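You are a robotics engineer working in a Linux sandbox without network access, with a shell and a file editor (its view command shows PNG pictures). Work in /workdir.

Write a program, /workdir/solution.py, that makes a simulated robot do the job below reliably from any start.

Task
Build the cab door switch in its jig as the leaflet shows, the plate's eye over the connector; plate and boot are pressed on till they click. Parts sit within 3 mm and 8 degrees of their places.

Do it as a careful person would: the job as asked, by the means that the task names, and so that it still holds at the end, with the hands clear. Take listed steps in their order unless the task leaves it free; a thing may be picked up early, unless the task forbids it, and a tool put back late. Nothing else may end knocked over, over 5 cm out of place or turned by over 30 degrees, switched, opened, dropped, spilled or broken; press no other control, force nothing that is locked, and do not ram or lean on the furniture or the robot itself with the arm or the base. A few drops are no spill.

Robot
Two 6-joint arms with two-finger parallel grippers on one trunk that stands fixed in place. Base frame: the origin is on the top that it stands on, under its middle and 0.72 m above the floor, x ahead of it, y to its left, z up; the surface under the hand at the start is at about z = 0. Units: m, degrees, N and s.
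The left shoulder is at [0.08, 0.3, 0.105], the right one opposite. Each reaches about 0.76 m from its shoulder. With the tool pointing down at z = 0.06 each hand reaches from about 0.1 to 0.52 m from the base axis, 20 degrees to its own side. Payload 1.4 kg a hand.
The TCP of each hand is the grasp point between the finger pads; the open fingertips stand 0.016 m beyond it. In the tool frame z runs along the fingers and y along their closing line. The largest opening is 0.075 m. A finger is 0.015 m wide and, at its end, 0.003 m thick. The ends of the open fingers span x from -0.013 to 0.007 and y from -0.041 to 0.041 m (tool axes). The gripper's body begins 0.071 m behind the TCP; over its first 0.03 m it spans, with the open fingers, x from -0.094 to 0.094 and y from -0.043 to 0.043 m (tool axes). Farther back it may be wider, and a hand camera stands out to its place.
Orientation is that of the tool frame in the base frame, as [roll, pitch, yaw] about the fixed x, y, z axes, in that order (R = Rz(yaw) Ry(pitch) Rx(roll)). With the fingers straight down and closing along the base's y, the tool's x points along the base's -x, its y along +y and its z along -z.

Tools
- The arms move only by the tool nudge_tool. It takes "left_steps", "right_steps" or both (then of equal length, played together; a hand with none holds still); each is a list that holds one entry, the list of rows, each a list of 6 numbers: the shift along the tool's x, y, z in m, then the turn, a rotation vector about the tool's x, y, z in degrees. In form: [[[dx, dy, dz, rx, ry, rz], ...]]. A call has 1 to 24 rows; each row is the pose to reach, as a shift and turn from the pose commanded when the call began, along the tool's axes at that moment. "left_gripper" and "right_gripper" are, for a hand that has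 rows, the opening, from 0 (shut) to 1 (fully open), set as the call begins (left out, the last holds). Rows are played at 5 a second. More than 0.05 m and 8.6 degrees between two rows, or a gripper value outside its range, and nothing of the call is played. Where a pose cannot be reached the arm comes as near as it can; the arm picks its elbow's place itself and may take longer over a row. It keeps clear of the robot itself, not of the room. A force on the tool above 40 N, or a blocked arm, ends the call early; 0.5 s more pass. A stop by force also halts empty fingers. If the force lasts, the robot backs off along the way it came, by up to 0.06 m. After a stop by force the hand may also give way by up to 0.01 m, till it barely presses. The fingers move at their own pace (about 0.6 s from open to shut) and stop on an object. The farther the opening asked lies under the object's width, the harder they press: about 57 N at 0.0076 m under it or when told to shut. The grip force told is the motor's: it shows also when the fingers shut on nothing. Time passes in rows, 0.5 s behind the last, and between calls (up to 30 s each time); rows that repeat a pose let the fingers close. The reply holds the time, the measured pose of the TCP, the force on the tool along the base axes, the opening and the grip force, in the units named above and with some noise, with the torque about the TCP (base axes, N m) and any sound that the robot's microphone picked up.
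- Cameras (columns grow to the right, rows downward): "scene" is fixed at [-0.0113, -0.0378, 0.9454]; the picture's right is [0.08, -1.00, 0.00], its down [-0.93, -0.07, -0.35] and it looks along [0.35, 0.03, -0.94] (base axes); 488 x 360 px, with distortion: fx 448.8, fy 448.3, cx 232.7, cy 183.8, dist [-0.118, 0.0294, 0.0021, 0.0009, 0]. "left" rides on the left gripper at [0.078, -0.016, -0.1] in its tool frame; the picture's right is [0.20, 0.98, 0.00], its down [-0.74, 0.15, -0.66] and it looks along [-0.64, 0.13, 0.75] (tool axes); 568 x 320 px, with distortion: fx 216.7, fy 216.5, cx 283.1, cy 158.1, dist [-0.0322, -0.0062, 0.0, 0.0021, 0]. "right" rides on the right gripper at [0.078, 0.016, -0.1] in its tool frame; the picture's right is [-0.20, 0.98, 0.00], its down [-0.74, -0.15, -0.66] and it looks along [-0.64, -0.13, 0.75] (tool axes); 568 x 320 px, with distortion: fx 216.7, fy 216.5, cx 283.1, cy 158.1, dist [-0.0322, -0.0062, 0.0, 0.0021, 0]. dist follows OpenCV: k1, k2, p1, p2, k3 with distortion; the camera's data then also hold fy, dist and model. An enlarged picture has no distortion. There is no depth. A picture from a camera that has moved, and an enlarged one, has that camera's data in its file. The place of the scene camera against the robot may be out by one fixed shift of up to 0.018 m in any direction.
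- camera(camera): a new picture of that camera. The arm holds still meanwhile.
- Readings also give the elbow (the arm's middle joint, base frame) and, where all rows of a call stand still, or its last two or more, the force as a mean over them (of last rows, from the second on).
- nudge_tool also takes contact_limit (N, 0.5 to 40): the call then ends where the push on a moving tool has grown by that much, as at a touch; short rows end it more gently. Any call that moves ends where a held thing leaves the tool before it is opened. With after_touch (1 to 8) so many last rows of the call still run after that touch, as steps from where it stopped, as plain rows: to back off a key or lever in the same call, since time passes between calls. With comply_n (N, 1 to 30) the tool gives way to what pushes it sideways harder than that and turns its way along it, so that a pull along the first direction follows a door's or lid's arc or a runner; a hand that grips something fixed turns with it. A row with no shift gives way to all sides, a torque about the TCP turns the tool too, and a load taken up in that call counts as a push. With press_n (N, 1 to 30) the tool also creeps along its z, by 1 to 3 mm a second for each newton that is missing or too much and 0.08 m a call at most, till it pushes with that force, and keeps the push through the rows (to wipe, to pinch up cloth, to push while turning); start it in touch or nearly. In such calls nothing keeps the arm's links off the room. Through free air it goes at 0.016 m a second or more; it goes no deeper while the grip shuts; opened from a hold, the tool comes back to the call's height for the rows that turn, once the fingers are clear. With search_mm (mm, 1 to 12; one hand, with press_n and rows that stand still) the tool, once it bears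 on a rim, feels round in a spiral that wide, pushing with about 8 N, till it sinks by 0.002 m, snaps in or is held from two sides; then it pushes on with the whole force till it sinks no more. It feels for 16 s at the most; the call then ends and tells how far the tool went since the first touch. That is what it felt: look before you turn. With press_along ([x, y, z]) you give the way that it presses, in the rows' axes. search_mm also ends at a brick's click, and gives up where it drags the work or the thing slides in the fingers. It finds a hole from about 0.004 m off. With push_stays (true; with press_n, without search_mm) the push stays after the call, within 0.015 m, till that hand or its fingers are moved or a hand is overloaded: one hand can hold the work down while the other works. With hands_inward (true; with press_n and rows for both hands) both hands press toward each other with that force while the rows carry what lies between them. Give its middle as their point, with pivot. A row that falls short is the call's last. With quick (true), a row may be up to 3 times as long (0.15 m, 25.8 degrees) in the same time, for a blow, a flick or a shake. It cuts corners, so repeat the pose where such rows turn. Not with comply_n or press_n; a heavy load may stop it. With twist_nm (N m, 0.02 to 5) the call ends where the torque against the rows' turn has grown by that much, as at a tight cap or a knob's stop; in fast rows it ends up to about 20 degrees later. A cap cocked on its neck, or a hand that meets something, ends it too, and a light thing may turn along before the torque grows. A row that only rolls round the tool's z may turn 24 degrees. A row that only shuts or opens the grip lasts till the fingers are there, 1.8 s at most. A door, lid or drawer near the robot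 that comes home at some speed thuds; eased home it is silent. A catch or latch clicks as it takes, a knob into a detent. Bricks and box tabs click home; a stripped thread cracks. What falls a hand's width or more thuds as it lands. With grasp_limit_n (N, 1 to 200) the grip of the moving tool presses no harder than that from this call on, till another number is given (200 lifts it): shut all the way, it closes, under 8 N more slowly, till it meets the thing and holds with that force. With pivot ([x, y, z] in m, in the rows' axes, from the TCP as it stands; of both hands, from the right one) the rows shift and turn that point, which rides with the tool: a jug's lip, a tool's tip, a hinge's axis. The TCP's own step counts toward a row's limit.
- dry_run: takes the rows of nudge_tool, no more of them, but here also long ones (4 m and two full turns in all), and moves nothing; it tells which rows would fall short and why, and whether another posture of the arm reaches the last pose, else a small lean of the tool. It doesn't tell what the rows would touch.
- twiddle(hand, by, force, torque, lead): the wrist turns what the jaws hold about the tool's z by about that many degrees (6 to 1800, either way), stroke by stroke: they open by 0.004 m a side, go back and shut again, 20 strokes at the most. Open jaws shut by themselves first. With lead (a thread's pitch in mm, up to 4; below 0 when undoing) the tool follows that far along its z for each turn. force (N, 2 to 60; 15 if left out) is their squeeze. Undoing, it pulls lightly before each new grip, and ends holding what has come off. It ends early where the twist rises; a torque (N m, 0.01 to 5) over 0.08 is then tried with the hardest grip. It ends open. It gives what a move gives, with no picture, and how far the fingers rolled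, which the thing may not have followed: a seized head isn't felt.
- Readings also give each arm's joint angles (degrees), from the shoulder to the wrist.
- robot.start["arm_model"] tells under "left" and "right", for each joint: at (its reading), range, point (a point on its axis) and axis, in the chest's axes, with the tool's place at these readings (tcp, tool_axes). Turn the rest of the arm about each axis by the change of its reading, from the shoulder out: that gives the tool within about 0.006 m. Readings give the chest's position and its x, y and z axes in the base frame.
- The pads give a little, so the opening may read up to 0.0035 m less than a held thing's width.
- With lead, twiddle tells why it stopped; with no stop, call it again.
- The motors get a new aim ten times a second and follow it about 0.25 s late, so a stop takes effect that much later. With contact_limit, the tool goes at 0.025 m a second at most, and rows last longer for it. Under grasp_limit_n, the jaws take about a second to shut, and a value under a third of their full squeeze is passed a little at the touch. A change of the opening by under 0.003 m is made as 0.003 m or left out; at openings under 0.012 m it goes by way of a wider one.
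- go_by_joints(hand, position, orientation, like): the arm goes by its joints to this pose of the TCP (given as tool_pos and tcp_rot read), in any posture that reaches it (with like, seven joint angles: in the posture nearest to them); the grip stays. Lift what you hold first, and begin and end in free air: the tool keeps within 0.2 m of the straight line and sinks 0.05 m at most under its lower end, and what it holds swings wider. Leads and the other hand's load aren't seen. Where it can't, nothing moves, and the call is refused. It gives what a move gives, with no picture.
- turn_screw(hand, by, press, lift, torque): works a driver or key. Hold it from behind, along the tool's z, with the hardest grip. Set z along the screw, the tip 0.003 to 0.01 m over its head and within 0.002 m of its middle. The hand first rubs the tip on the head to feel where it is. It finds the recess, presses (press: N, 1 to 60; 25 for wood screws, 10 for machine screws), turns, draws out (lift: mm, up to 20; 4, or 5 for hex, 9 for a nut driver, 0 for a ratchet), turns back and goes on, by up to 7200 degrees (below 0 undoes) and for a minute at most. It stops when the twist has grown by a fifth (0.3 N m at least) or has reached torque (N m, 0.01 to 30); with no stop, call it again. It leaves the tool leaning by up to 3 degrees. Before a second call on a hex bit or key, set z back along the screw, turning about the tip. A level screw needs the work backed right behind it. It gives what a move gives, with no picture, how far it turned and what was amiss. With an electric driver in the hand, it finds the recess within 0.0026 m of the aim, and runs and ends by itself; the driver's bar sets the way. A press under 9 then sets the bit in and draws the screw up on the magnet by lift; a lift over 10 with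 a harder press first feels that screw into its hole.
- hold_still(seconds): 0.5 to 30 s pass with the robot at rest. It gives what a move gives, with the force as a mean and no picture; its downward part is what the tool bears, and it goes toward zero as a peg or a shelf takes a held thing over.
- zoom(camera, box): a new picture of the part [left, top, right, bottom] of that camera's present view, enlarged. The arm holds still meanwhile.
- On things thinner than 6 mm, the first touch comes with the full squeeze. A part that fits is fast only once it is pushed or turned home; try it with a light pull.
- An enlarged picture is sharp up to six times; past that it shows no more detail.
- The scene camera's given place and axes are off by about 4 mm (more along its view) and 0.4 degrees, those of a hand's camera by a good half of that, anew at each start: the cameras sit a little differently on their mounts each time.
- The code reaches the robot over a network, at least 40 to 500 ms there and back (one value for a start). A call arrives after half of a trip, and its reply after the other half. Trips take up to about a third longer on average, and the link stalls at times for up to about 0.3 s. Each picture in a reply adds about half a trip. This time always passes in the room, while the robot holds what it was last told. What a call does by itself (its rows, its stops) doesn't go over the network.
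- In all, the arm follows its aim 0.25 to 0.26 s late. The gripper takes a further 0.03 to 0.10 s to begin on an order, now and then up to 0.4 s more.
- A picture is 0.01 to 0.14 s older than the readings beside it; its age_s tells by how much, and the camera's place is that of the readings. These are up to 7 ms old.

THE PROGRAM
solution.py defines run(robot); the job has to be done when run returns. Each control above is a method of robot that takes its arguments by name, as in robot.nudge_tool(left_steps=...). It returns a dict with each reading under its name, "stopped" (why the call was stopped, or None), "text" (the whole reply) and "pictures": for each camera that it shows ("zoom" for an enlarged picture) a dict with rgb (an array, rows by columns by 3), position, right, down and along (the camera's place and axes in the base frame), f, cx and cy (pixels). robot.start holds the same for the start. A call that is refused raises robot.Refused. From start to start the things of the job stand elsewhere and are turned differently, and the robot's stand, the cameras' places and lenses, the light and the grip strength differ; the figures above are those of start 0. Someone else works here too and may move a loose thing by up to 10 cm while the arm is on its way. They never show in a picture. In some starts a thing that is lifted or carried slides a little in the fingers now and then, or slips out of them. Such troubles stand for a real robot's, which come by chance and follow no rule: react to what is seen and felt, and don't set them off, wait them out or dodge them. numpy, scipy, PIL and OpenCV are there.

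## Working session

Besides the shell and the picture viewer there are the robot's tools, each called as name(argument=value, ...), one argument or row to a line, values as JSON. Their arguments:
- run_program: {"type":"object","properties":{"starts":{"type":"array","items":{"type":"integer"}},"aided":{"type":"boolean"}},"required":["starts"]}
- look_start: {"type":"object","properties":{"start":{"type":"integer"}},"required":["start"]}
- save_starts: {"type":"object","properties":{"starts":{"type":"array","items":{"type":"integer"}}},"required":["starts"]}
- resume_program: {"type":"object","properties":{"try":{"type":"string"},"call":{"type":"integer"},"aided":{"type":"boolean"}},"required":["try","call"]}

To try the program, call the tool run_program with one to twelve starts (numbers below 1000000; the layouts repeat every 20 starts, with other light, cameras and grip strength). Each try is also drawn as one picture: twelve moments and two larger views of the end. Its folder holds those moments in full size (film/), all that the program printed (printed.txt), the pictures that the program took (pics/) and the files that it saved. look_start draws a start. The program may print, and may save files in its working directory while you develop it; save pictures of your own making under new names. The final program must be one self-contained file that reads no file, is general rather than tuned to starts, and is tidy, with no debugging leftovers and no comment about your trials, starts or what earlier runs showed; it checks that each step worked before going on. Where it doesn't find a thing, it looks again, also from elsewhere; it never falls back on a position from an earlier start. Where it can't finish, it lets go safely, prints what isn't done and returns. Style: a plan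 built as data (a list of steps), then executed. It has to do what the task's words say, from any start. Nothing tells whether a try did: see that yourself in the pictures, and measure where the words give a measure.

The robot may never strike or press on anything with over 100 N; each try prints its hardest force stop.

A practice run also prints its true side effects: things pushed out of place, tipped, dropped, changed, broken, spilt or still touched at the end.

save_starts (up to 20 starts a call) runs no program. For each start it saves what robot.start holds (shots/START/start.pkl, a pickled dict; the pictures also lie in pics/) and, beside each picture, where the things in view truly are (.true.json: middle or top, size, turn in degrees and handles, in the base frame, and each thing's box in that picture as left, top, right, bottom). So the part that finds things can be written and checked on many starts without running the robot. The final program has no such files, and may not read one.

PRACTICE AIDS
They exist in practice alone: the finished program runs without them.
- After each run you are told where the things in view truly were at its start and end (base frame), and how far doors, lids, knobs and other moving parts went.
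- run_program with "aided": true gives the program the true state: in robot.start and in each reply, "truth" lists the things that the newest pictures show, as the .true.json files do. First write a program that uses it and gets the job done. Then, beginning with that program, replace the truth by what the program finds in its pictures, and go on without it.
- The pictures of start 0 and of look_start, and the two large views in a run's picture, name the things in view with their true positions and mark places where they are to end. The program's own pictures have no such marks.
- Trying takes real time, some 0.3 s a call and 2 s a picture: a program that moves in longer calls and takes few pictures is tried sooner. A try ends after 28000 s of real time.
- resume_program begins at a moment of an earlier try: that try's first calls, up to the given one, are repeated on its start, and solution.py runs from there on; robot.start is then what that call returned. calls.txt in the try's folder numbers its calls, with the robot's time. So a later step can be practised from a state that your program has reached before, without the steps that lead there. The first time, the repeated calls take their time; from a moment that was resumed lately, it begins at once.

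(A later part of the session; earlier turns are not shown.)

```bash
cd /workdir; cat src/g_bench.py
```

```text
# ---------------------------------------------------------------- the bench: where things are

STATIONS = [(side, 0.25, y, 90) for side in (1, -1) for y in (0.28, 0.17, 0.06)]
MORE_STATIONS = [(side, x, y, heading) for side in (1, -1)
                 for x, y, heading in ((0.22, 0.1, 45), (0.22, 0.22, 130), (0.2, 0.26, 20), (0.2, 0.04, 115))]
DETOURS = sorted((np.array([-back, 0, up]) for back in (0, 0.015, 0.03, 0.06) for up in np.arange(0, 0.08, 0.01)),
                 key=lambda shift: shift[2] - 1.5 * shift[0])
NUDGES = np.array(list(itertools.product(range(-3, 3), range(-2, 3), range(3)))) * 0.02
BULGES = [np.zeros(3)] + [turn(k * np.pi / 4 * Z) @ (size * X) for size in (0.04, 0.08, 0.13) for k in range(8)]
SLANTS = [np.zeros(3)] + [turn(k * np.pi / 4 * Z) @ (size * X) for size in (0.4, 0.8, 1.5) for k in range(8)]
NEIGHBOURS = sorted(np.array(list(itertools.product((-CELL, 0, CELL), (-CELL, 0, CELL), [0]))), key=np.linalg.norm)
LEVELS = (0.01, 0.024, 0.048)
OFFSET_SPREAD = np.array([1.0, 0.9, 1.2, 3.0, 1.6, 2.8]) * DEG


class Bench:
    """The two arms and what they have seen of the bench."""

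    def __init__(self, robot):
        self.arms = [Arm(robot, "right"), Arm(robot, "left")]
        self.jig = None
        self.walls = [(TRUNK, np.eye(4))]
        self.boards = []
        self.loose = {}       # the loose parts' poses on the bench
        self.built = {}       # the fitted parts' poses in the jig
        self.pictures = []
        self.let_downs = []   # places where a close look did not show the part

    def other(self, arm):
        return self.arms[arm is self.arms[0]]

    # Keeping clear

    def fixtures(self, but=None):
        jig = [] if self.jig is None else [(JIG, self.jig)]
        return jig + self.boards + [(part.shape, self.jig @ T) for part, T in self.built.items() if part is not but]

    def things(self, but=None):
        return self.fixtures(but) + [(part.shape, T) for part, T in self.loose.items() if part is not but]

    def fixture_gap(self, points):
        return np.min([shape.gap_to(apply(inv(T), points)) for shape, T in self.fixtures()], axis=0)

    @staticmethod
    def gaps(tool, opening, things, load=NO_POINTS):
        """How far the hand, with the points of its load, stays from each thing."""
        opening = round(opening / MM)
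        points, back = apply(tool, np.vstack([hand_points(opening), load])), inv(tool)
        return np.array([min(shape.gap_to(apply(inv(T), points)).min(),
                             hand_shape(opening).gap_to(apply(back @ T, shape.corners)).min()) for shape, T in things])

    def effort(self, arm, tool, opening, but=None, others=None, margin=0.005):
        """Grows as a pose strains the arm or brings it near anything; the other arm is parked unless its balls are given."""
        joints = arm.joints_for(tool)
        if joints is None:
            return np.inf
        near = [(shape, T) for shape, T in self.things(but) if np.linalg.norm(T[:3, 3] - tool[:3, 3]) < 0.2]
        hand = apply(tool, hand_points(round(opening / MM)))
        levers = np.linalg.norm(hand - tool[:3, 3], axis=1)
        shares = [*self.gaps(tool, opening, near) / margin, *self.gaps(tool, opening, self.walls) / 0.02,
                  (hand[:, 2] / (0.002 + 0.08 * levers))[levers > 0.03].min(),
                  *arm.room(joints, opening, others or [self.other(arm).parked_balls]) / ROOM]
        mishaps = sum(np.abs(difference(tool, other) / STEP).max() < 14 for other in arm.mishaps)
        return arm.strain(joints) + 0.05 * joints[5] ** 2 + 4 * shortfall(shares) + mishaps

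    def vantage(self, arm, tools, points, but):
        """An easy pose from which the points show: one of these, the first ones for choice, or one close by."""
        best, blockers = (np.inf, tools[0]), [(shape, T, -MM) for shape, T in self.things(but)]
        options = [(12 * np.linalg.norm(shift) + 0.15 * k, shifted(tool, shift)) for k, tool in enumerate(tools) for shift in NUDGES]
        for extra, tool in sorted(options, key=first):
            if extra < best[0] - 0.15:
                cost = extra + self.effort(arm, tool, 0.075, margin=0.018) + 3 * arm.unseen(tool, points, blockers)
                best = min(best, (cost, tool), key=first)
        return best[1]

    # Moving about

    def swerves(self, arm, poses, seeds, opening):
        """A straight way and ways bowed aside; those that should keep the robot clear of itself come first."""
        other = self.other(arm)
        balls, options = [other.balls(other.joints)], []
        for bulge in BULGES:
            way = [shifted(T, np.sin(a) * bulge) for T, a in zip(poses, np.linspace(0, np.pi, len(poses)))]
            rooms = np.array([arm.room(arm.nearest(T, joints), opening, balls) for T, joints in zip(way, seeds)])
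            lack = shortfall((rooms - np.minimum(rooms[[0, -1]].min(axis=0) - ROOM, 0)) / ROOM)
            if not bulge.any() and lack < 0.1:
                yield way
            else:
                lack += 0.3 * shortfall([self.gaps(T, opening, self.walls).min() / 0.02 for T in way[1::2]])
                options.append((lack + 3 * np.linalg.norm(bulge), way))
        yield from (way for _, way in sorted(options, key=first)[:8])

    def raised(self, poses, opening, load):
        """The poses of a way, moved so that the hand and its load stay above and off everything known."""
        floor = 0.04 if len(load) else 0.055 if self.loose else 0.105
        obstacles, detours = self.things() + self.walls, []
        for T in poses:
            lift = max(floor - apply(T, np.vstack([hand_points(round(opening / MM)), load]))[:, 2].min(), 0) * Z
            shifts = DETOURS if T[0, 3] > 0.18 else [shift for shift in DETOURS if shift[0] == 0]
            clear = (shift for shift in shifts if self.gaps(shifted(T, lift + shift), opening, obstacles, load).min() > 0.014)
            detours.append(np.abs(lift + next(clear, 0.03 * Z)))
        return [shifted(T, shift) for T, shift in zip(poses, maximum_filter1d(np.array(detours), 5, axis=0) * [-1, 1, 1])]

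    def route(self, arm, goal, opening, *onward):
        """Joint angles on a safe way to the goal, and straight on to further poses, that the robot agrees to; or None."""
        last, start, end = arm.nearest(goal), arm.tool[:3, 3], goal[:3, 3]
        count = int(max(np.linalg.norm(end - start) / 0.026, np.abs(last - arm.joints).max() / (6 * DEG))) + 2
        seeds = np.linspace(arm.joints, last, count)
        straight = [pose(place, arm.tool_at(joints)[:3, :3]) for place, joints in zip(np.linspace(start, end, count), seeds)]
        for way in self.swerves(arm, straight, seeds, opening):
            way = self.raised(way, opening, arm.load)
            path = arm.line(way[0], arm.joints) + [arm.nearest(T, joints) for T, joints in zip(way[1:], seeds[1:])]
            path += arm.line(goal, path[-1])[:-1] + [arm.nearest(goal, last)]
            for tool in onward:
                path += arm.line(tool, path[-1])
            objection = arm.objection(path)
            if objection is None:
                return path
            if "no clear posture" in objection:
                break
        return None

    def gets_to(self, arm, goal, opening=None):
        """Takes a hand to a pose; tells whether it got there."""
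        arm.fix = arm.shift
        for _ in range(2):
            path = self.route(arm, goal, max(arm.opening, opening or 0))
            if path is None:
                break
            arm.land(path[-1], by=path[:-1], opening=opening)
            if np.linalg.norm(difference(arm.tool, arm.tool_at(path[-1]))[:3]) < 0.02:
                return True
            if arm.reply["stopped"]:
                break
        arm.mishaps.append(goal)
        return False

    def travel(self, arm, goal, opening=None):
        if not self.gets_to(arm, goal, opening):
            raise Trouble(f"the {arm.side} hand was held up on its way")

    def lift(self, arm, height):
        """Raises a hand, on a slant where it would else come too near the robot itself."""
        other = self.other(arm)

        def cost(slant):
            tools = [shifted(arm.tool, share * height * (Z + slant)) for share in (0.4, 1)]
            rooms = [arm.room(arm.nearest(T, arm.joints), arm.opening, [other.balls(other.joints)]) / ROOM for T in tools]
            gaps = [self.gaps(T, arm.opening, self.things() + self.walls, arm.load).min() / 0.005 for T in tools]
            return np.linalg.norm(slant) + 3 * shortfall(rooms) + 0.3 * shortfall(gaps)
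        for slant in sorted(SLANTS, key=cost)[:10]:
            path = arm.line(shifted(arm.tool, height * (Z + slant)), arm.joints, 0.006)
            if arm.objection(path) is None:
                if slant.any(): print('  slant',slant.round(2))
                arm.follow(path)
                return

    def go_and_look(self, arm, tools, points=NO_POINTS, part=None):
        """Takes a hand to an easy pose near one of these, to see the points of a part; the other hand is parked."""
        self.park(self.other(arm))
        if not any(self.gets_to(arm, self.vantage(arm, tools, points, part), 0.075) for _ in range(4)):
            raise Trouble(f"the {arm.side} hand finds no place to look from")

    def park(self, arm):
        arm.fix = arm.shift
        if np.abs(difference(arm.tool_at(arm.nearest(arm.parked)), arm.tool) / STEP).max() > 15:
            self.travel(arm, arm.parked)

    # The jig, and the arms' errors as it shows them

    def sight_jig(self, arm, joints, view):
        fit = fit_fixture(JIG, view, self.jig, 0.06)
        if fit.score > 0.6 and fit.seen > 150:
            arm.sightings.append((joints, inv(view.camera) @ fit.pose, fit.information))
            self.calibrate()

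    def calibrate(self):
        """Finds the jig's pose and the arms' errors that agree best with all sightings.

        The errors leave each hand's place at its starting posture nearly as it is read.
        """
        def unpack(x):
            errors = x[4:].reshape(2, 9)
            return pose(x[:3] * MM, turn(x[3] * DEG * Z)), errors[:, :6] * DEG, errors[:, 6:] * MM
        noise = np.diag((np.repeat([0.7, 0.3], 3) * STEP) ** 2)
        seen = [(k, arm, joints, arm.mount @ jig, np.linalg.cholesky(np.linalg.inv(noise + np.linalg.inv(information))).T)
                for k, arm in enumerate(self.arms) for joints, jig, information in arm.sightings]

        def misfit(x):
            place, offsets, shifts = unpack(x)
            errors = [weights @ difference(shifted(arm.forward(joints + offsets[k]) @ jig, shifts[k]), place)
                      for k, arm, joints, jig, weights in seen]
            at_home = [shifts[k] + (arm.forward(arm.zero + offsets[k]) - arm.home)[:3, 3] for k, arm in enumerate(self.arms)]
            return np.concatenate([*errors, *offsets / OFFSET_SPREAD, *np.divide(at_home, 2.5 * MM), x[2:3] / 0.3])
        start = np.r_[self.jig[:2, 3] / MM, 0, bearing(self.jig[:3, 0]) / DEG,
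                      *[np.r_[arm.offsets / DEG, arm.shift[:3, 3] / MM] for arm in self.arms]]
        self.jig, offsets, shifts = unpack(least_squares(misfit, start, loss="soft_l1", f_scale=2.0, max_nfev=12).x)
        for k, arm in enumerate(self.arms):
            arm.offsets = offsets[k]
            arm.shift = arm.fix = pose(shifts[k])

    # Looking over the bench

    def views(self, since=0):
        """The pictures of the bench, one by one, with their cameras placed as is now known."""
        for arm, joints, picture in self.pictures[since:]:
            tool = arm.shift @ arm.forward(joints + arm.offsets)
            yield View(picture, tool @ arm.mount, [(hand_shape(75), tool, 2 * MM)] + [(shape, T, 0) for shape, T in self.walls]
                       + [(part.shape, self.jig @ T, 2 * MM) for part, T in self.built.items()])

    def sweep(self, side, x, y, heading):
        """Takes a hand to a station and pictures the band of bench before its fingers."""
        arm = self.arms[side > 0]
        self.park(self.other(arm))
        if not self.gets_to(arm, pose([x, y * side, 0.135], hand_axes(-side * heading * DEG)), 0.075):
            return
        arm.knows_fingers = arm.knows_fingers or arm.find_own_fingers()
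        height, width = arm.lens["rgb"].shape[:2]
        for left in (0.04, 0.46):
            view = arm.picture([left * width, 0, (left + 0.5) * width, 0.5 * height])
            self.pictures.append((arm, arm.joints, view.picture))

    def find_jig(self):
        for arm in self.arms:
            arm.glide(pose([0.24, *arm.tool[1:3, 3]], arm.tool[:3, :3]), 0.028)
        for stations in (STATIONS, MORE_STATIONS):
            for station in stations:
                self.sweep(*station)
            self.jig = find_fixture(JIG, self.views(), GREEN, 0.04, 0.1)
            if self.jig is not None:
                return
        raise Trouble("the jig is nowhere to be seen")

    def learn_arms(self):
        """Sights the jig from several sides with each hand, and then places the walls and the kit board."""
        for (arm, joints, _), view in zip(self.pictures, self.views()):
            if view.inside(view.project(self.jig[:3, 3]), 20):
                self.sight_jig(arm, joints, view)
        self.walls[1:] = find_leaflets(self.views(), self.jig)
        for arm in self.arms:
            for swing, height in ((50, 0.125), (-10, 0.085), (-75, 0.11)):
                R = hand_axes(bearing(self.jig[:3, 3] - arm.base) - arm.sign * swing * DEG)
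                self.go_and_look(arm, [pose(self.jig[:3, 3] + 0.02 * R[:, 0] + height * Z, R)])
                view = arm.look_at(apply(self.jig, JIG.corners), 0.025)
                self.pictures.append((arm, arm.joints, view.picture))
                self.sight_jig(arm, arm.joints, view)
        if min(len(arm.sightings) for arm in self.arms) < 2:
            raise Trouble("the jig could not be made out well enough")
        del self.walls[1:]
        self.walls += find_leaflets(self.views(), self.jig)
        board = find_fixture(BOARD, self.views(), SLATE, 0.06, 0.16)
        self.boards = [] if board is None else [(BOARD, board)]

    def spot(self, part, view, rests, cells):
        """What may be the part in these squares of bench, or on top of the things that stand in front of them."""
        cells, grid = np.reshape(cells, (-1, 3)), slides(0.6 * CELL)[::37]
        raised = [cell for level in LEVELS for cell in cells + (view.eye - cells) * level / view.eye[2]
                  if np.any((self.fixture_gap(cell + grid - 0.004 * Z) < 0) & (self.fixture_gap(cell + grid + 0.004 * Z) > 0))]
        return self.weighed(part, detect(part, view, rests, cells) + detect(part, view, rests, raised))

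    def weighed(self, part, rated):
        """The ratings, less where the part would hang in the air or lie inside something, or the jig's lettering looks like a coil."""
        def soundness(T):
            points = apply(T, np.vstack([part.shape.inner, part.shape.corners]))
            gaps = self.fixture_gap(points)
            lettering = part is SPRING and LETTERING.gap_to(apply(inv(self.jig) @ T, [part.shape.middle]))[0] < 0.012
            support = np.interp(min(gaps.min(), points[:, 2].min()), [0.005, 0.012], [1, 0.5])
            return (gaps > -0.0015).mean() * support * (0.55 if lettering else 1)
        return [(value * soundness(T), T) for value, T in rated]

    def verdict(self, part, found, since):
        """The rating and the pose of the likeliest find by all the pictures; less where a close look has not shown it."""
        rated = [(value - 0.2 * sum(other is part and alike(part, T, place, 0.02, 180) for other, place in self.let_downs), T)
                 for value, T in self.weighed(part, cross_check(part, self.views(since), found))]
        print('  candidates',part.name,[(round(float(v),2),(T[:3,3]/MM).round().tolist(),round(angle(T[:3,2],Z)/DEG)) for v,T in distinct(part,rated,2)])
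        return max(rated + [(0.0, None)], key=first)

    def find_lying(self, part, since=0):
        """The likeliest find of the part anywhere in the pictures; other ways of lying are tried when the usual one fails."""
        found = []
        for rests in ([part.rests] if part is SPRING else [part.rests[:1], part.rests[1:]]):
            found += [hit for view in self.views(since) for hit in self.spot(part, view, rests, busy_cells(part, view))]
            best = self.verdict(part, found, since)
            if best[0] > SURE:
                break
        return best

    def find_leaning(self, part, since, near):
        """The likeliest find of the part leaning at any angle on something near a place."""
        views = [(view, np.reshape(busy_cells(part, view), (-1, 3))) for view in self.views(since)]
        found, best = [], (0.0, None)
        for cell in np.add(near * [1, 1, 0], NEIGHBOURS):
            space = cell + slides(0.03)[::53] + 0.02 * Z
            sights = [(view.open_to(space).mean() ** 2 * view.scale(cell), view) for view, busy in views
                      if np.any(np.linalg.norm(busy - cell, axis=1) < CELL) and view.open_to(space).mean() > 0.5]
            for _, view in sorted(sights, key=first)[::-1][:2]:
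                if best[0] < SURE:
                    found += self.spot(part, view, part.leanings, [cell])
                    best = self.verdict(part, found, since)
        return best

    def bare_spots(self):
        """The places on the bench round which the newest pictures show nothing."""
        spots = np.array(list(itertools.product(np.arange(0.14, 0.37, 0.025), np.arange(-0.3, 0.31, 0.025), [0])))
        for shape, T in self.things() + self.walls:
            spots = spots[shape.gap_to(apply(inv(T), spots + 0.005 * Z)) > 0.05]
        disc = slides(0.045)[::17]
        disc, bare = disc[np.linalg.norm(disc, axis=1) < 0.045], np.zeros(len(spots), bool)
        for view in self.views():
            for k, spot in enumerate(spots):
                area = (spot + disc)[view.open_to(spot + disc)]
                if len(area) > 0.85 * len(disc):
                    bare[k] = pick_pixels(view.corners[:, :, None], view.project(area)).max() < 0.002
        return spots[bare]

    def find_parts(self):
        for part in PARTS:
            value, T = self.find_lying(part)
            if value > LIKELY:
                self.loose[part] = T

    def search(self, part, near):
        """Looks over the bench afresh for a part, beginning near a place."""
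        since = len(self.pictures)
        for stations in (STATIONS, MORE_STATIONS):
            for station in sorted(stations, key=lambda s: (s[0] * near[1] < 0, abs(s[0] * (s[2] + 0.03) - near[1]))):
                self.sweep(*station)
                value, T = self.find_lying(part, len(self.pictures) - 2)
                if value > SURE:
                    break
            else:
                value, T = self.find_lying(part, since)
                if value < SURE:
                    value, T = max((value, T), self.find_leaning(part, since, near), key=first)
            if value > LIKELY:
                self.loose[part] = T
                return
        raise Lost(f"the {part.name} is nowhere to be seen")
```

```bash
cd /workdir; sed -n 278,314p src/h_job.py; cat src/i_plan.py; cat src/e_arm.py
```

```text
                break
            if np.all(np.abs(miss) < [2.2, 2.0, 2.2, 4, 4, 4]):
                break
            arm.glide(goal @ pose(back * Z), contact_limit=14)
        if np.any(np.abs(miss) > [3.5, 3.5, 6.5 if part.round else 4.5, 6, 6, 6]):
            raise Trouble(f"the fingers do not get round the {part.name}")

    def close_on(self, part, grasp):
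        """Shuts the fingers, which bring the part square between them, and lifts it."""
        arm = grasp.arm
        if not grasp.firm:
            arm.press(apply(self.loose[part], grasp.point), 8, 0.004)
        hold = inv(arm.tool) @ self.loose[part]
        side = unit(Y - hold[1, 2] * hold[:3, 2]) if part.round else (hold @ inv(grasp.place) @ grasp.tool)[:3, 1]
        R = turn_onto(side, Y) @ hold[:3, :3]
        hold = pose(apply(hold, grasp.point) * [1, 0, 1] - R @ grasp.point, R)
        arm.grip(0, part.squeeze)
        print('  opening',round(arm.opening/MM,1),arm.reply[arm.side+'_grasp_force'])
        if not min(0.6 * grasp.width, grasp.width - 0.0035) < arm.opening < grasp.width + 0.003:
            raise Trouble(f"the fingers did not close squarely on the {part.name}")
        arm.part, arm.hold, arm.span = part, hold, arm.opening
        del self.loose[part]
        self.lift(arm, 0.035)

    # Letting go

    def let_go(self, arm):
        """Opens the fingers a little and draws them off."""
        part, arm.part = arm.part, None
        if part is not None:
            arm.grip(arm.span + 0.014)
        arm.glide(shifted(arm.tool, 0.045 * unit(Z - arm.tool[:3, 2])))

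    def set_down(self, arm):
        cost, place, tool = self.best_release(arm)
        print('set down',arm.part.name,round(cost,2),(place[:3,3]/MM).round(),round(bearing(place[:3,0])/DEG),round(angle(place[:3,2],Z)/DEG),'from',round(angle((tool@arm.hold)[:3,2],Z)/DEG),'pitch',round(angle(tool[:3,2],-Z)/DEG))
        self.park(self.other(arm))


# ---------------------------------------------------------------- the plan

PLAN = [
    ("find the jig", Job.find_jig),
    ("measure the arms against the jig", Job.learn_arms),
    ("find the parts", Job.find_parts),
    ("put the housing into the pocket", Job.install, HOUSING),
    ("put the spring into the bore", Job.install, SPRING),
    ("put the plunger on the spring", Job.install, PLUNGER),
    ("put the plate on, its eye over the connector", Job.install, PLATE),
    ("press the plate till it clicks", Job.press_home, PLATE, 0.023, 0.002),
    ("put the boot on", Job.install, BOOT),
    ("press the boot till it clicks", Job.press_home, BOOT, 0.0, 0.022),
    ("take the hands away", Job.stand_clear),
]
ATTEMPTS = 10


def attempt(robot, action, *arguments):
    """Runs an action, and gives the trouble that ended it, if any."""
    try:
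        action(*arguments)
    except (Trouble, robot.Refused) as trouble:
        print(f"  {trouble}")
        return trouble
    return None


def carry_out(robot, job, action, arguments):
    """Runs a step till it works, freeing the hands after each trouble; tells whether it worked."""
    used = 0
    while used < ATTEMPTS:
        trouble = attempt(robot, action, job, *arguments)
        if trouble is None:
            return True
        used += getattr(trouble, "attempts", 1)
        for _ in range(3):
            trouble = trouble and attempt(robot, job.recover, trouble)
        attempt(robot, job.unload)
    return False


def run(robot):
    np.set_printoptions(suppress=True,linewidth=200)
    job = Job(robot)
    for index, (label, action, *arguments) in enumerate(PLAN):
        print(label, job.arms[0].reply["clock"], job.arms[1].reply["clock"])
        if not carry_out(robot, job, action, arguments):
            attempt(robot, job.stand_clear)
            print("Not done: " + "; ".join(step[0] for step in PLAN[index:]) + ".")
            return
    print("The switch is built.")


# ---------------------------------------------------------------- the arms

JOINTS = [0, 1, 3, 4, 5, 6]
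APPROACH = np.array([1, 1, 1, -1, 1, 1])
RUN_UP = np.array([1.0, 1.8, 1.5, 1.5, 1.5, 1.5]) * DEG
EASE = (1, 1, 0.6, 0.3, 0.15, 0.05, 0)
DRAG = np.array([0.15, 0.57, 0.2, 0.2, 0.3, 0.25]) * DEG
STIFFNESS = np.array([80, 80, 80, 10, 10, 10])
TIP = 16 * MM
NO_POINTS = np.zeros((0, 3))
# Balls that fill the left arm: link (upper arm, forearm, wrist, hand), middle in its axes, and radius, in mm.
BALLS = np.array([
    (0, -21, -5, 15, 55), (0, 32, 4, 5, 59), (0, 98, 0, 0, 39), (0, 150, 0, 0, 38), (0, 200, 0, 0, 40), (0, 258, 0, 0, 48),
    (1, 44, -10, 30, 49), (1, 100, 2, 29, 31), (1, 146, 4, 21, 32), (1, 203, 0, 12, 39), (1, 255, -3, -3, 47),
    (2, 79, 3, 32, 34), (2, 107, 0, 23, 32),
    (3, -46, 0, -151, 32), (3, -93, -7, -96, 9), (3, -97, 46, -61, 1), (3, -88, -55, -71, 7), (3, -39, 37, -72, 4),
    (3, -42, -42, -83, 7), (3, 0, 36, -74, 6), (3, 6, -30, -69, 3), (3, 86, -17, -110, 9), (3, 26, -9, -115, 5),
    (3, 3, 48, -22, 8), (3, -4, -39, -29, 18), (3, -11, 0, -4, 9)])
LINKS, RADII = BALLS[:, 0], BALLS[:, 4] * MM
FOOT = np.array([86, 208, 48]) * MM    # the inner front top corner of the box round the left arm's foot
ROOM = 16 * MM                         # the robot does not come nearer than this to itself


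class Trouble(Exception):
    """Something did not go as planned. It uses up so many of a step's attempts."""
    attempts = 1


class Lost(Trouble):
    """A search of the whole bench has not found a part."""
    attempts = 4


class Slip(Trouble):
    """A part has left the fingers near a place."""

    def __init__(self, part, place):
        super().__init__(f"the {part.name} has slipped out of the fingers")
        self.place = place


def shortfall(shares):
    """Grows as any of the shares falls below one."""
    return np.square(np.maximum(1 - np.asarray(shares), 0)).sum()


def camera_pose(picture):
    u, _, v = np.linalg.svd(np.c_[picture["right"], picture["down"], picture["along"]])
    return pose(picture["position"], u @ v)


class Arm:
    """One arm. Joint vectors are in the motors' readings; poses are true ones, as far as known.

    offsets and shift are the errors of the readings, and fix is the shift as a recent look at the
    jig has put it right. aim is what the motors were last told, and drag the part of it that friction takes up.
    part is what the hand holds, hold its pose in the tool frame and span the opening at which it
    was taken. heard_click stays set from a click till it is cleared.
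    """

    def __init__(self, robot, side):
        self.robot, self.side = robot, side
        self.sign = 1 if side == "left" else -1
        start = robot.start
        model, chest = start["arm_model"][side], np.array(start["chest position"])
        self.axes = unit(np.array(model["axis"])[JOINTS])
        self.points = np.array(model["point"])[JOINTS] + chest
        self.zero = np.array(model["at"])[JOINTS] * DEG
        self.limits = np.array(model["range"])[JOINTS].T * DEG
        u, _, v = np.linalg.svd(np.array(model["tool_axes"]).T)
        self.home = pose(model["tcp"] + chest, u @ v)
        self.base = self.points[0] * [1, 1, 0]
        self.offsets = np.zeros(6)
        self.shift = self.fix = np.eye(4)
        self.take(start)
        self.aim, self.drag = self.joints, np.zeros(6)
        self.lens = start["pictures"][side]
        self.mount = inv(self.forward(self.joints)) @ camera_pose(self.lens)
        self.parked = pose([0.22, 0.335 * self.sign, 0.135], hand_axes(0))
        self.parked_balls = self.balls(self.nearest(self.parked))
        self.mishaps = []     # tool poses at which something has gone wrong
        self.knows_fingers = False
        self.sightings = []
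        self.part, self.hold, self.span = None, np.eye(4), 0.0
        self.heard_click = False

    @property
    def carried(self):
        return self.tool @ self.hold

    @property
    def load(self):
        """The corners of what the hand holds, in the tool frame."""
        return NO_POINTS if self.part is None else apply(self.hold, self.part.shape.corners)

    # Kinematics

    def chain(self, joints):
        """The tool's pose, and each joint's axis and place."""
        T, axes, points = np.eye(4), [], []
        for axis, point, swing in zip(self.axes, self.points, joints - self.zero):
            axes.append(T[:3, :3] @ axis)
            points.append(T[:3, :3] @ point + T[:3, 3])
            R = turn(axis * swing)
            T = T @ pose(point - R @ point, R)
        return T @ self.home, np.array(axes), np.array(points)

    def forward(self, joints):
        return self.chain(joints)[0]

    def jacobian(self, joints):
        T, axes, points = self.chain(joints)
        return np.c_[np.cross(axes, T[:3, 3] - points), axes].T

    def balls(self, joints):
        T, axes, points = self.chain(joints)
        frames = [pose(points[k], axes_along(np.cross(points[k + 1] - points[k], axes[k]), axes[k])) for k in (1, 2, 3)] + [T]
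        return np.vstack([apply(frame, BALLS[LINKS == k, 1:4] * [MM, self.sign * MM, MM]) for k, frame in enumerate(frames)])

    def room(self, joints, opening, others):
        """How far the arm stays from itself, from the camera post and the feet, and from each set of other balls."""
        balls, hand = self.balls(joints), apply(self.forward(joints), hand_points(round(opening / MM)))
        own, *across = (cdist(balls, centres) - RADII - RADII[:, None] for centres in (balls, *others))
        post = np.hypot(balls[:, 0] - 0.049 + 0.46 * balls[:, 2], balls[:, 1]) - 0.027 - RADII
        feet = np.linalg.norm(np.maximum((np.abs(hand) - FOOT) * [1, -1, 1], 0), axis=1)
        return np.array([own[LINKS > 1][:, LINKS == 0].min(), post.min(), feet.min(), *(gaps.min() for gaps in across)])

    def nearest(self, tool, joints=None):
        """The joint angles that bring the tool nearest to a pose, its place counting most."""
        if joints is None:
            joints = self.zero.copy()
            joints[0] += self.axes[0, 2] * bearing(apply(tool, [-0.045, 0, -0.13]) - self.base)
            joints[5] += self.axes[5, 2] * wrap(bearing(tool[:3, 1]) - bearing(self.forward(joints)[:3, 1]))
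        goal, weights = inv(self.fix) @ tool, np.repeat([1, 0.1], 3)
        low, high = self.limits + [[DEG], [-DEG]]
        for _ in range(20):
            joints = np.clip(joints, low, high)
            J = self.jacobian(joints + self.offsets) * weights[:, None]
            miss = difference(goal, self.forward(joints + self.offsets)) * weights
            pull = J.T @ miss
            J = J * ~((joints <= low) & (pull < 0) | (joints >= high) & (pull > 0))
            step = np.linalg.solve(J.T @ J + (1e-6 + miss @ miss) * np.eye(6), J.T @ miss)
            if np.abs(step).max() < 1e-4:
                break
            joints = joints + step * min(1, 0.5 / np.abs(step).max())
        return np.clip(joints, low, high)

    def tool_at(self, joints):
        return self.fix @ self.forward(joints + self.offsets)

    @property
    def tool(self):
        return self.tool_at(self.joints)

    def joints_for(self, tool):
        """The joint angles for a tool pose, or None where it is out of reach."""
        joints = self.nearest(tool)
        miss = difference(self.tool_at(joints), tool) / STEP
        return joints if np.abs(miss).max() < 0.3 else None

    def strain(self, joints):
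        """Grows as joints near their ends, as the arm stretches and as the elbow swings out to the side."""
        room = np.minimum(joints - self.limits[0], self.limits[1] - joints) / (np.array([10, 10, 10, 4, 28, 10]) * DEG)
        elbow = self.chain(joints)[2][2]
        return shortfall([*room, joints[2] / (50 * DEG)]) + 4 * shortfall([(0.4 + elbow[1]) / 0.04])

    # Moving

    def take(self, reply):
        self.reply = reply
        read = pose(reply[self.side + "_tool_pos"],
                    Rotation.from_euler("xyz", reply[self.side + "_tcp_rot"], degrees=True).as_matrix())
        rough = np.array(reply[self.side + "_joint angles"])[JOINTS] * DEG
        J, miss = self.jacobian(rough) / STEP[:, None], difference(read, self.forward(rough)) / STEP
        self.joints = rough + np.linalg.solve(J.T @ J + np.eye(6) / DEG ** 2, J.T @ miss)
        self.opening = max(reply[self.side + "_opening"], 0)
        self.force = np.array(reply[self.side + "_contact_force"])

    def rows(self, aims):
        """Joint aims as the robot takes them; a turn goes on past a half turn rather than jumping round."""
        back, rows = inv(self.forward(self.aim)), [np.zeros(6)]
        for aim in aims:
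            row = difference(back @ self.forward(aim), np.eye(4)) / np.repeat([1, DEG], 3)
            if np.linalg.norm(row - rows[-1]) > 180:
                row[3:] -= 360 * unit(row[3:])
            rows.append(row)
        return {self.side + "_steps": [np.array(rows[1:]).tolist()]}

    def objection(self, path):
        """What the robot has against a path of joint angles, or None."""
        text = self.robot.dry_run(**self.rows(path[::-(len(path) // 25 + 1)][::-1]))["text"]
        if "fall short" in text: print('   dry',self.side,text[text.find('('):][:130])
        return text if "fall short" in text else None

    def play(self, aims, opening=None, **options):
        """Sends joint aims as rows, and tells whether all of them were played."""
        if opening is not None:
            options[self.side + "_gripper"] = float(np.clip(opening / 0.075, 0, 1))
        for start in range(0, len(aims), 24):
            chunk = aims[start:start + 24]
            reply = self.robot.nudge_tool(**self.rows(chunk), **options)
            self.take(reply)
            said = reply["text"].lower()
            self.heard_click |= "snap" in said or "click" in said
            self.aim = chunk[-1]
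            if reply["stopped"] or "short by" in said:
                print('   !!',self.side,reply["stopped"],said[said.find('row'):][:120] if 'short by' in said else '')
                self.aim, self.drag = self.joints, np.zeros(6)
                if "held thing left" in said:
                    self.lose_hold()
                return False
        return True

    def check_hold(self):
        if self.part is not None and self.opening < 0.55 * self.span:
            self.lose_hold()

    def lose_hold(self):
        part, self.part = self.part, None
        if part is not None:
            raise Slip(part, (self.tool @ self.hold)[:3, 3])

    def spaced(self, waypoints):
        """Joint aims through the waypoints, within the joints' ranges and no farther apart than a row may be."""
        aims, last = [], self.aim
        for goal in waypoints:
            goal = np.clip(goal, *(self.limits + [[0.3 * DEG], [-0.3 * DEG]]))
            steps = [self.jacobian(joints) @ (goal - last) for joints in (last, goal)]
            length = max(max(np.linalg.norm(s[:3]) / 0.03, np.linalg.norm(s[3:]) / (7 * DEG)) for s in steps)
            aims += list(np.linspace(last, goal, int(length) + 2)[1:])
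            last = goal
        return aims

    def line(self, goal, joints, stride=0.02):
        """Joint angles along a straight line from where the joints put the tool."""
        start = self.tool_at(joints)
        step, path = difference(goal, start), []
        count = int(max(np.linalg.norm(step[:3]) / stride, np.linalg.norm(step[3:]) / (6 * DEG))) + 1
        for k in range(count):
            joints = self.nearest(moved(start, step * (k + 1) / count), joints)
            path.append(joints)
        return path

    def land(self, joints, which=np.ones(6), by=(), **options):
        """Runs the chosen joints up to their angles from the usual side, so that friction acts as foreseen."""
        goal = np.where(which, joints + APPROACH * DRAG, self.aim - self.drag)
        self.drag = which * APPROACH * DRAG
        if self.play(self.spaced([*by, *(goal - share * which * APPROACH * RUN_UP for share in EASE)]), **options):
            self.aim = self.aim - 0.4 * which * np.clip(joints - self.joints, -2 * DEG, 2 * DEG)
        self.check_hold()

    def follow(self, path, **options):
        """Moves the joints along a short path from where they are, allowing for friction."""
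        rest = self.aim - self.drag - self.joints
        self.drag = DRAG * np.clip((path[-1] - self.joints) / (0.15 * DEG), -1, 1)
        self.play(self.spaced([joints + rest + self.drag for joints in path]), **options)
        self.check_hold()

    def glide(self, goal, stride=0.006, **options):
        self.follow(self.line(goal, self.joints, stride), **options)

    def lowered(self, joints, height):
        """The joints with the shoulder alone turned till the held part is at a height."""
        joints = joints.copy()
        for _ in range(3):
            here, there = ((self.tool_at(joints + step * np.eye(6)[1]) @ self.hold)[2, 3] for step in (0, 0.01))
            joints[1] += 0.01 * (height - here) / (there - here)
        return joints

    def press(self, point, most, travel):
        """Pushes straight down on a point ever harder, till something clicks or gives way, and eases off again."""
        start, rest = self.tool, self.aim
        force = np.r_[-Z, np.cross(point - start[:3, 3], -Z)]
        give = self.jacobian(self.joints).T @ force / STIFFNESS
        for push in np.arange(0, most, 4.0):
            if self.heard_click or start[2, 3] - self.tool[2, 3] > travel:
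                break
            if not self.play(self.spaced([rest + (push + more) * give for more in (2, 4, 4)])):
                break
            print('    press',push+4,self.force,((self.tool[:3,3]-start[:3,3])/MM).round(1),self.heard_click)
        self.drag = np.zeros(6)
        self.play(self.spaced(np.linspace(self.aim, self.joints, 5)[1:]))

    def grip(self, opening, force=200):
        self.play([self.aim] * 2, opening, grasp_limit_n=force)

    # Seeing

    def blocker(self):
        return hand_shape(round(self.opening / MM)), self.tool, 0.8 * MM

    def picture(self, box):
        reply = self.robot.zoom(camera=self.side, box=[float(b) for b in box])
        return View(reply["pictures"]["zoom"], self.tool @ self.mount, [self.blocker()])

    def unseen(self, tool, points, blockers):
        """The share of the points that the camera would not show with the open hand at a pose."""
        view = View(self.lens, tool @ self.mount, [(hand_shape(75), tool, 5 * MM), *blockers])
        return (~view.open_to(points)).sum() / max(len(points), 1)

    def look_at(self, points, margin=0.008):
        """An enlarged picture that holds the points."""
        p = apply(inv(self.tool @ self.mount), points)
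        size = np.array(self.lens["rgb"].shape[1::-1], float)
        pixels = [self.lens["cx"], self.lens["cy"]] + self.lens["f"] * p[:, :2] / np.maximum(p[:, 2:], 0.03)
        pad = self.lens["f"] * margin / max(p[:, 2].mean(), 0.03)
        low, high = np.clip([pixels.min(axis=0) - pad, pixels.max(axis=0) + pad], 0, size)
        half = size * np.clip(((high - low) / size).max(), 1 / 6, 1) / 2
        centre = np.clip((low + high) / 2, half, size - half)
        return self.picture([*(centre - half), *(centre + half)])

    def find_own_fingers(self):
        """Corrects the camera's mount by where the fingers show."""
        fingers = hand_shape(round(self.opening / MM))
        view = self.look_at(apply(self.tool, fingers.edges[fingers.edges[:, 0, 2] > -0.03, 0]))
        view.camera, view.blockers = self.mount, []
        spread = [3 * MM] * 3 + [0.15 * DEG] * 3
        fits = [fit_shape(fingers, [view], pose(x * X), spread, (6, 4, 2, 1, 0.6), np.eye(4)) for x in (-0.005, 0, 0.005)]
        best = max(fits, key=lambda fit: fit.score)
        if best.score > 0.5:
            self.mount = inv(best.pose) @ self.mount
        return best.score > 0.5
```

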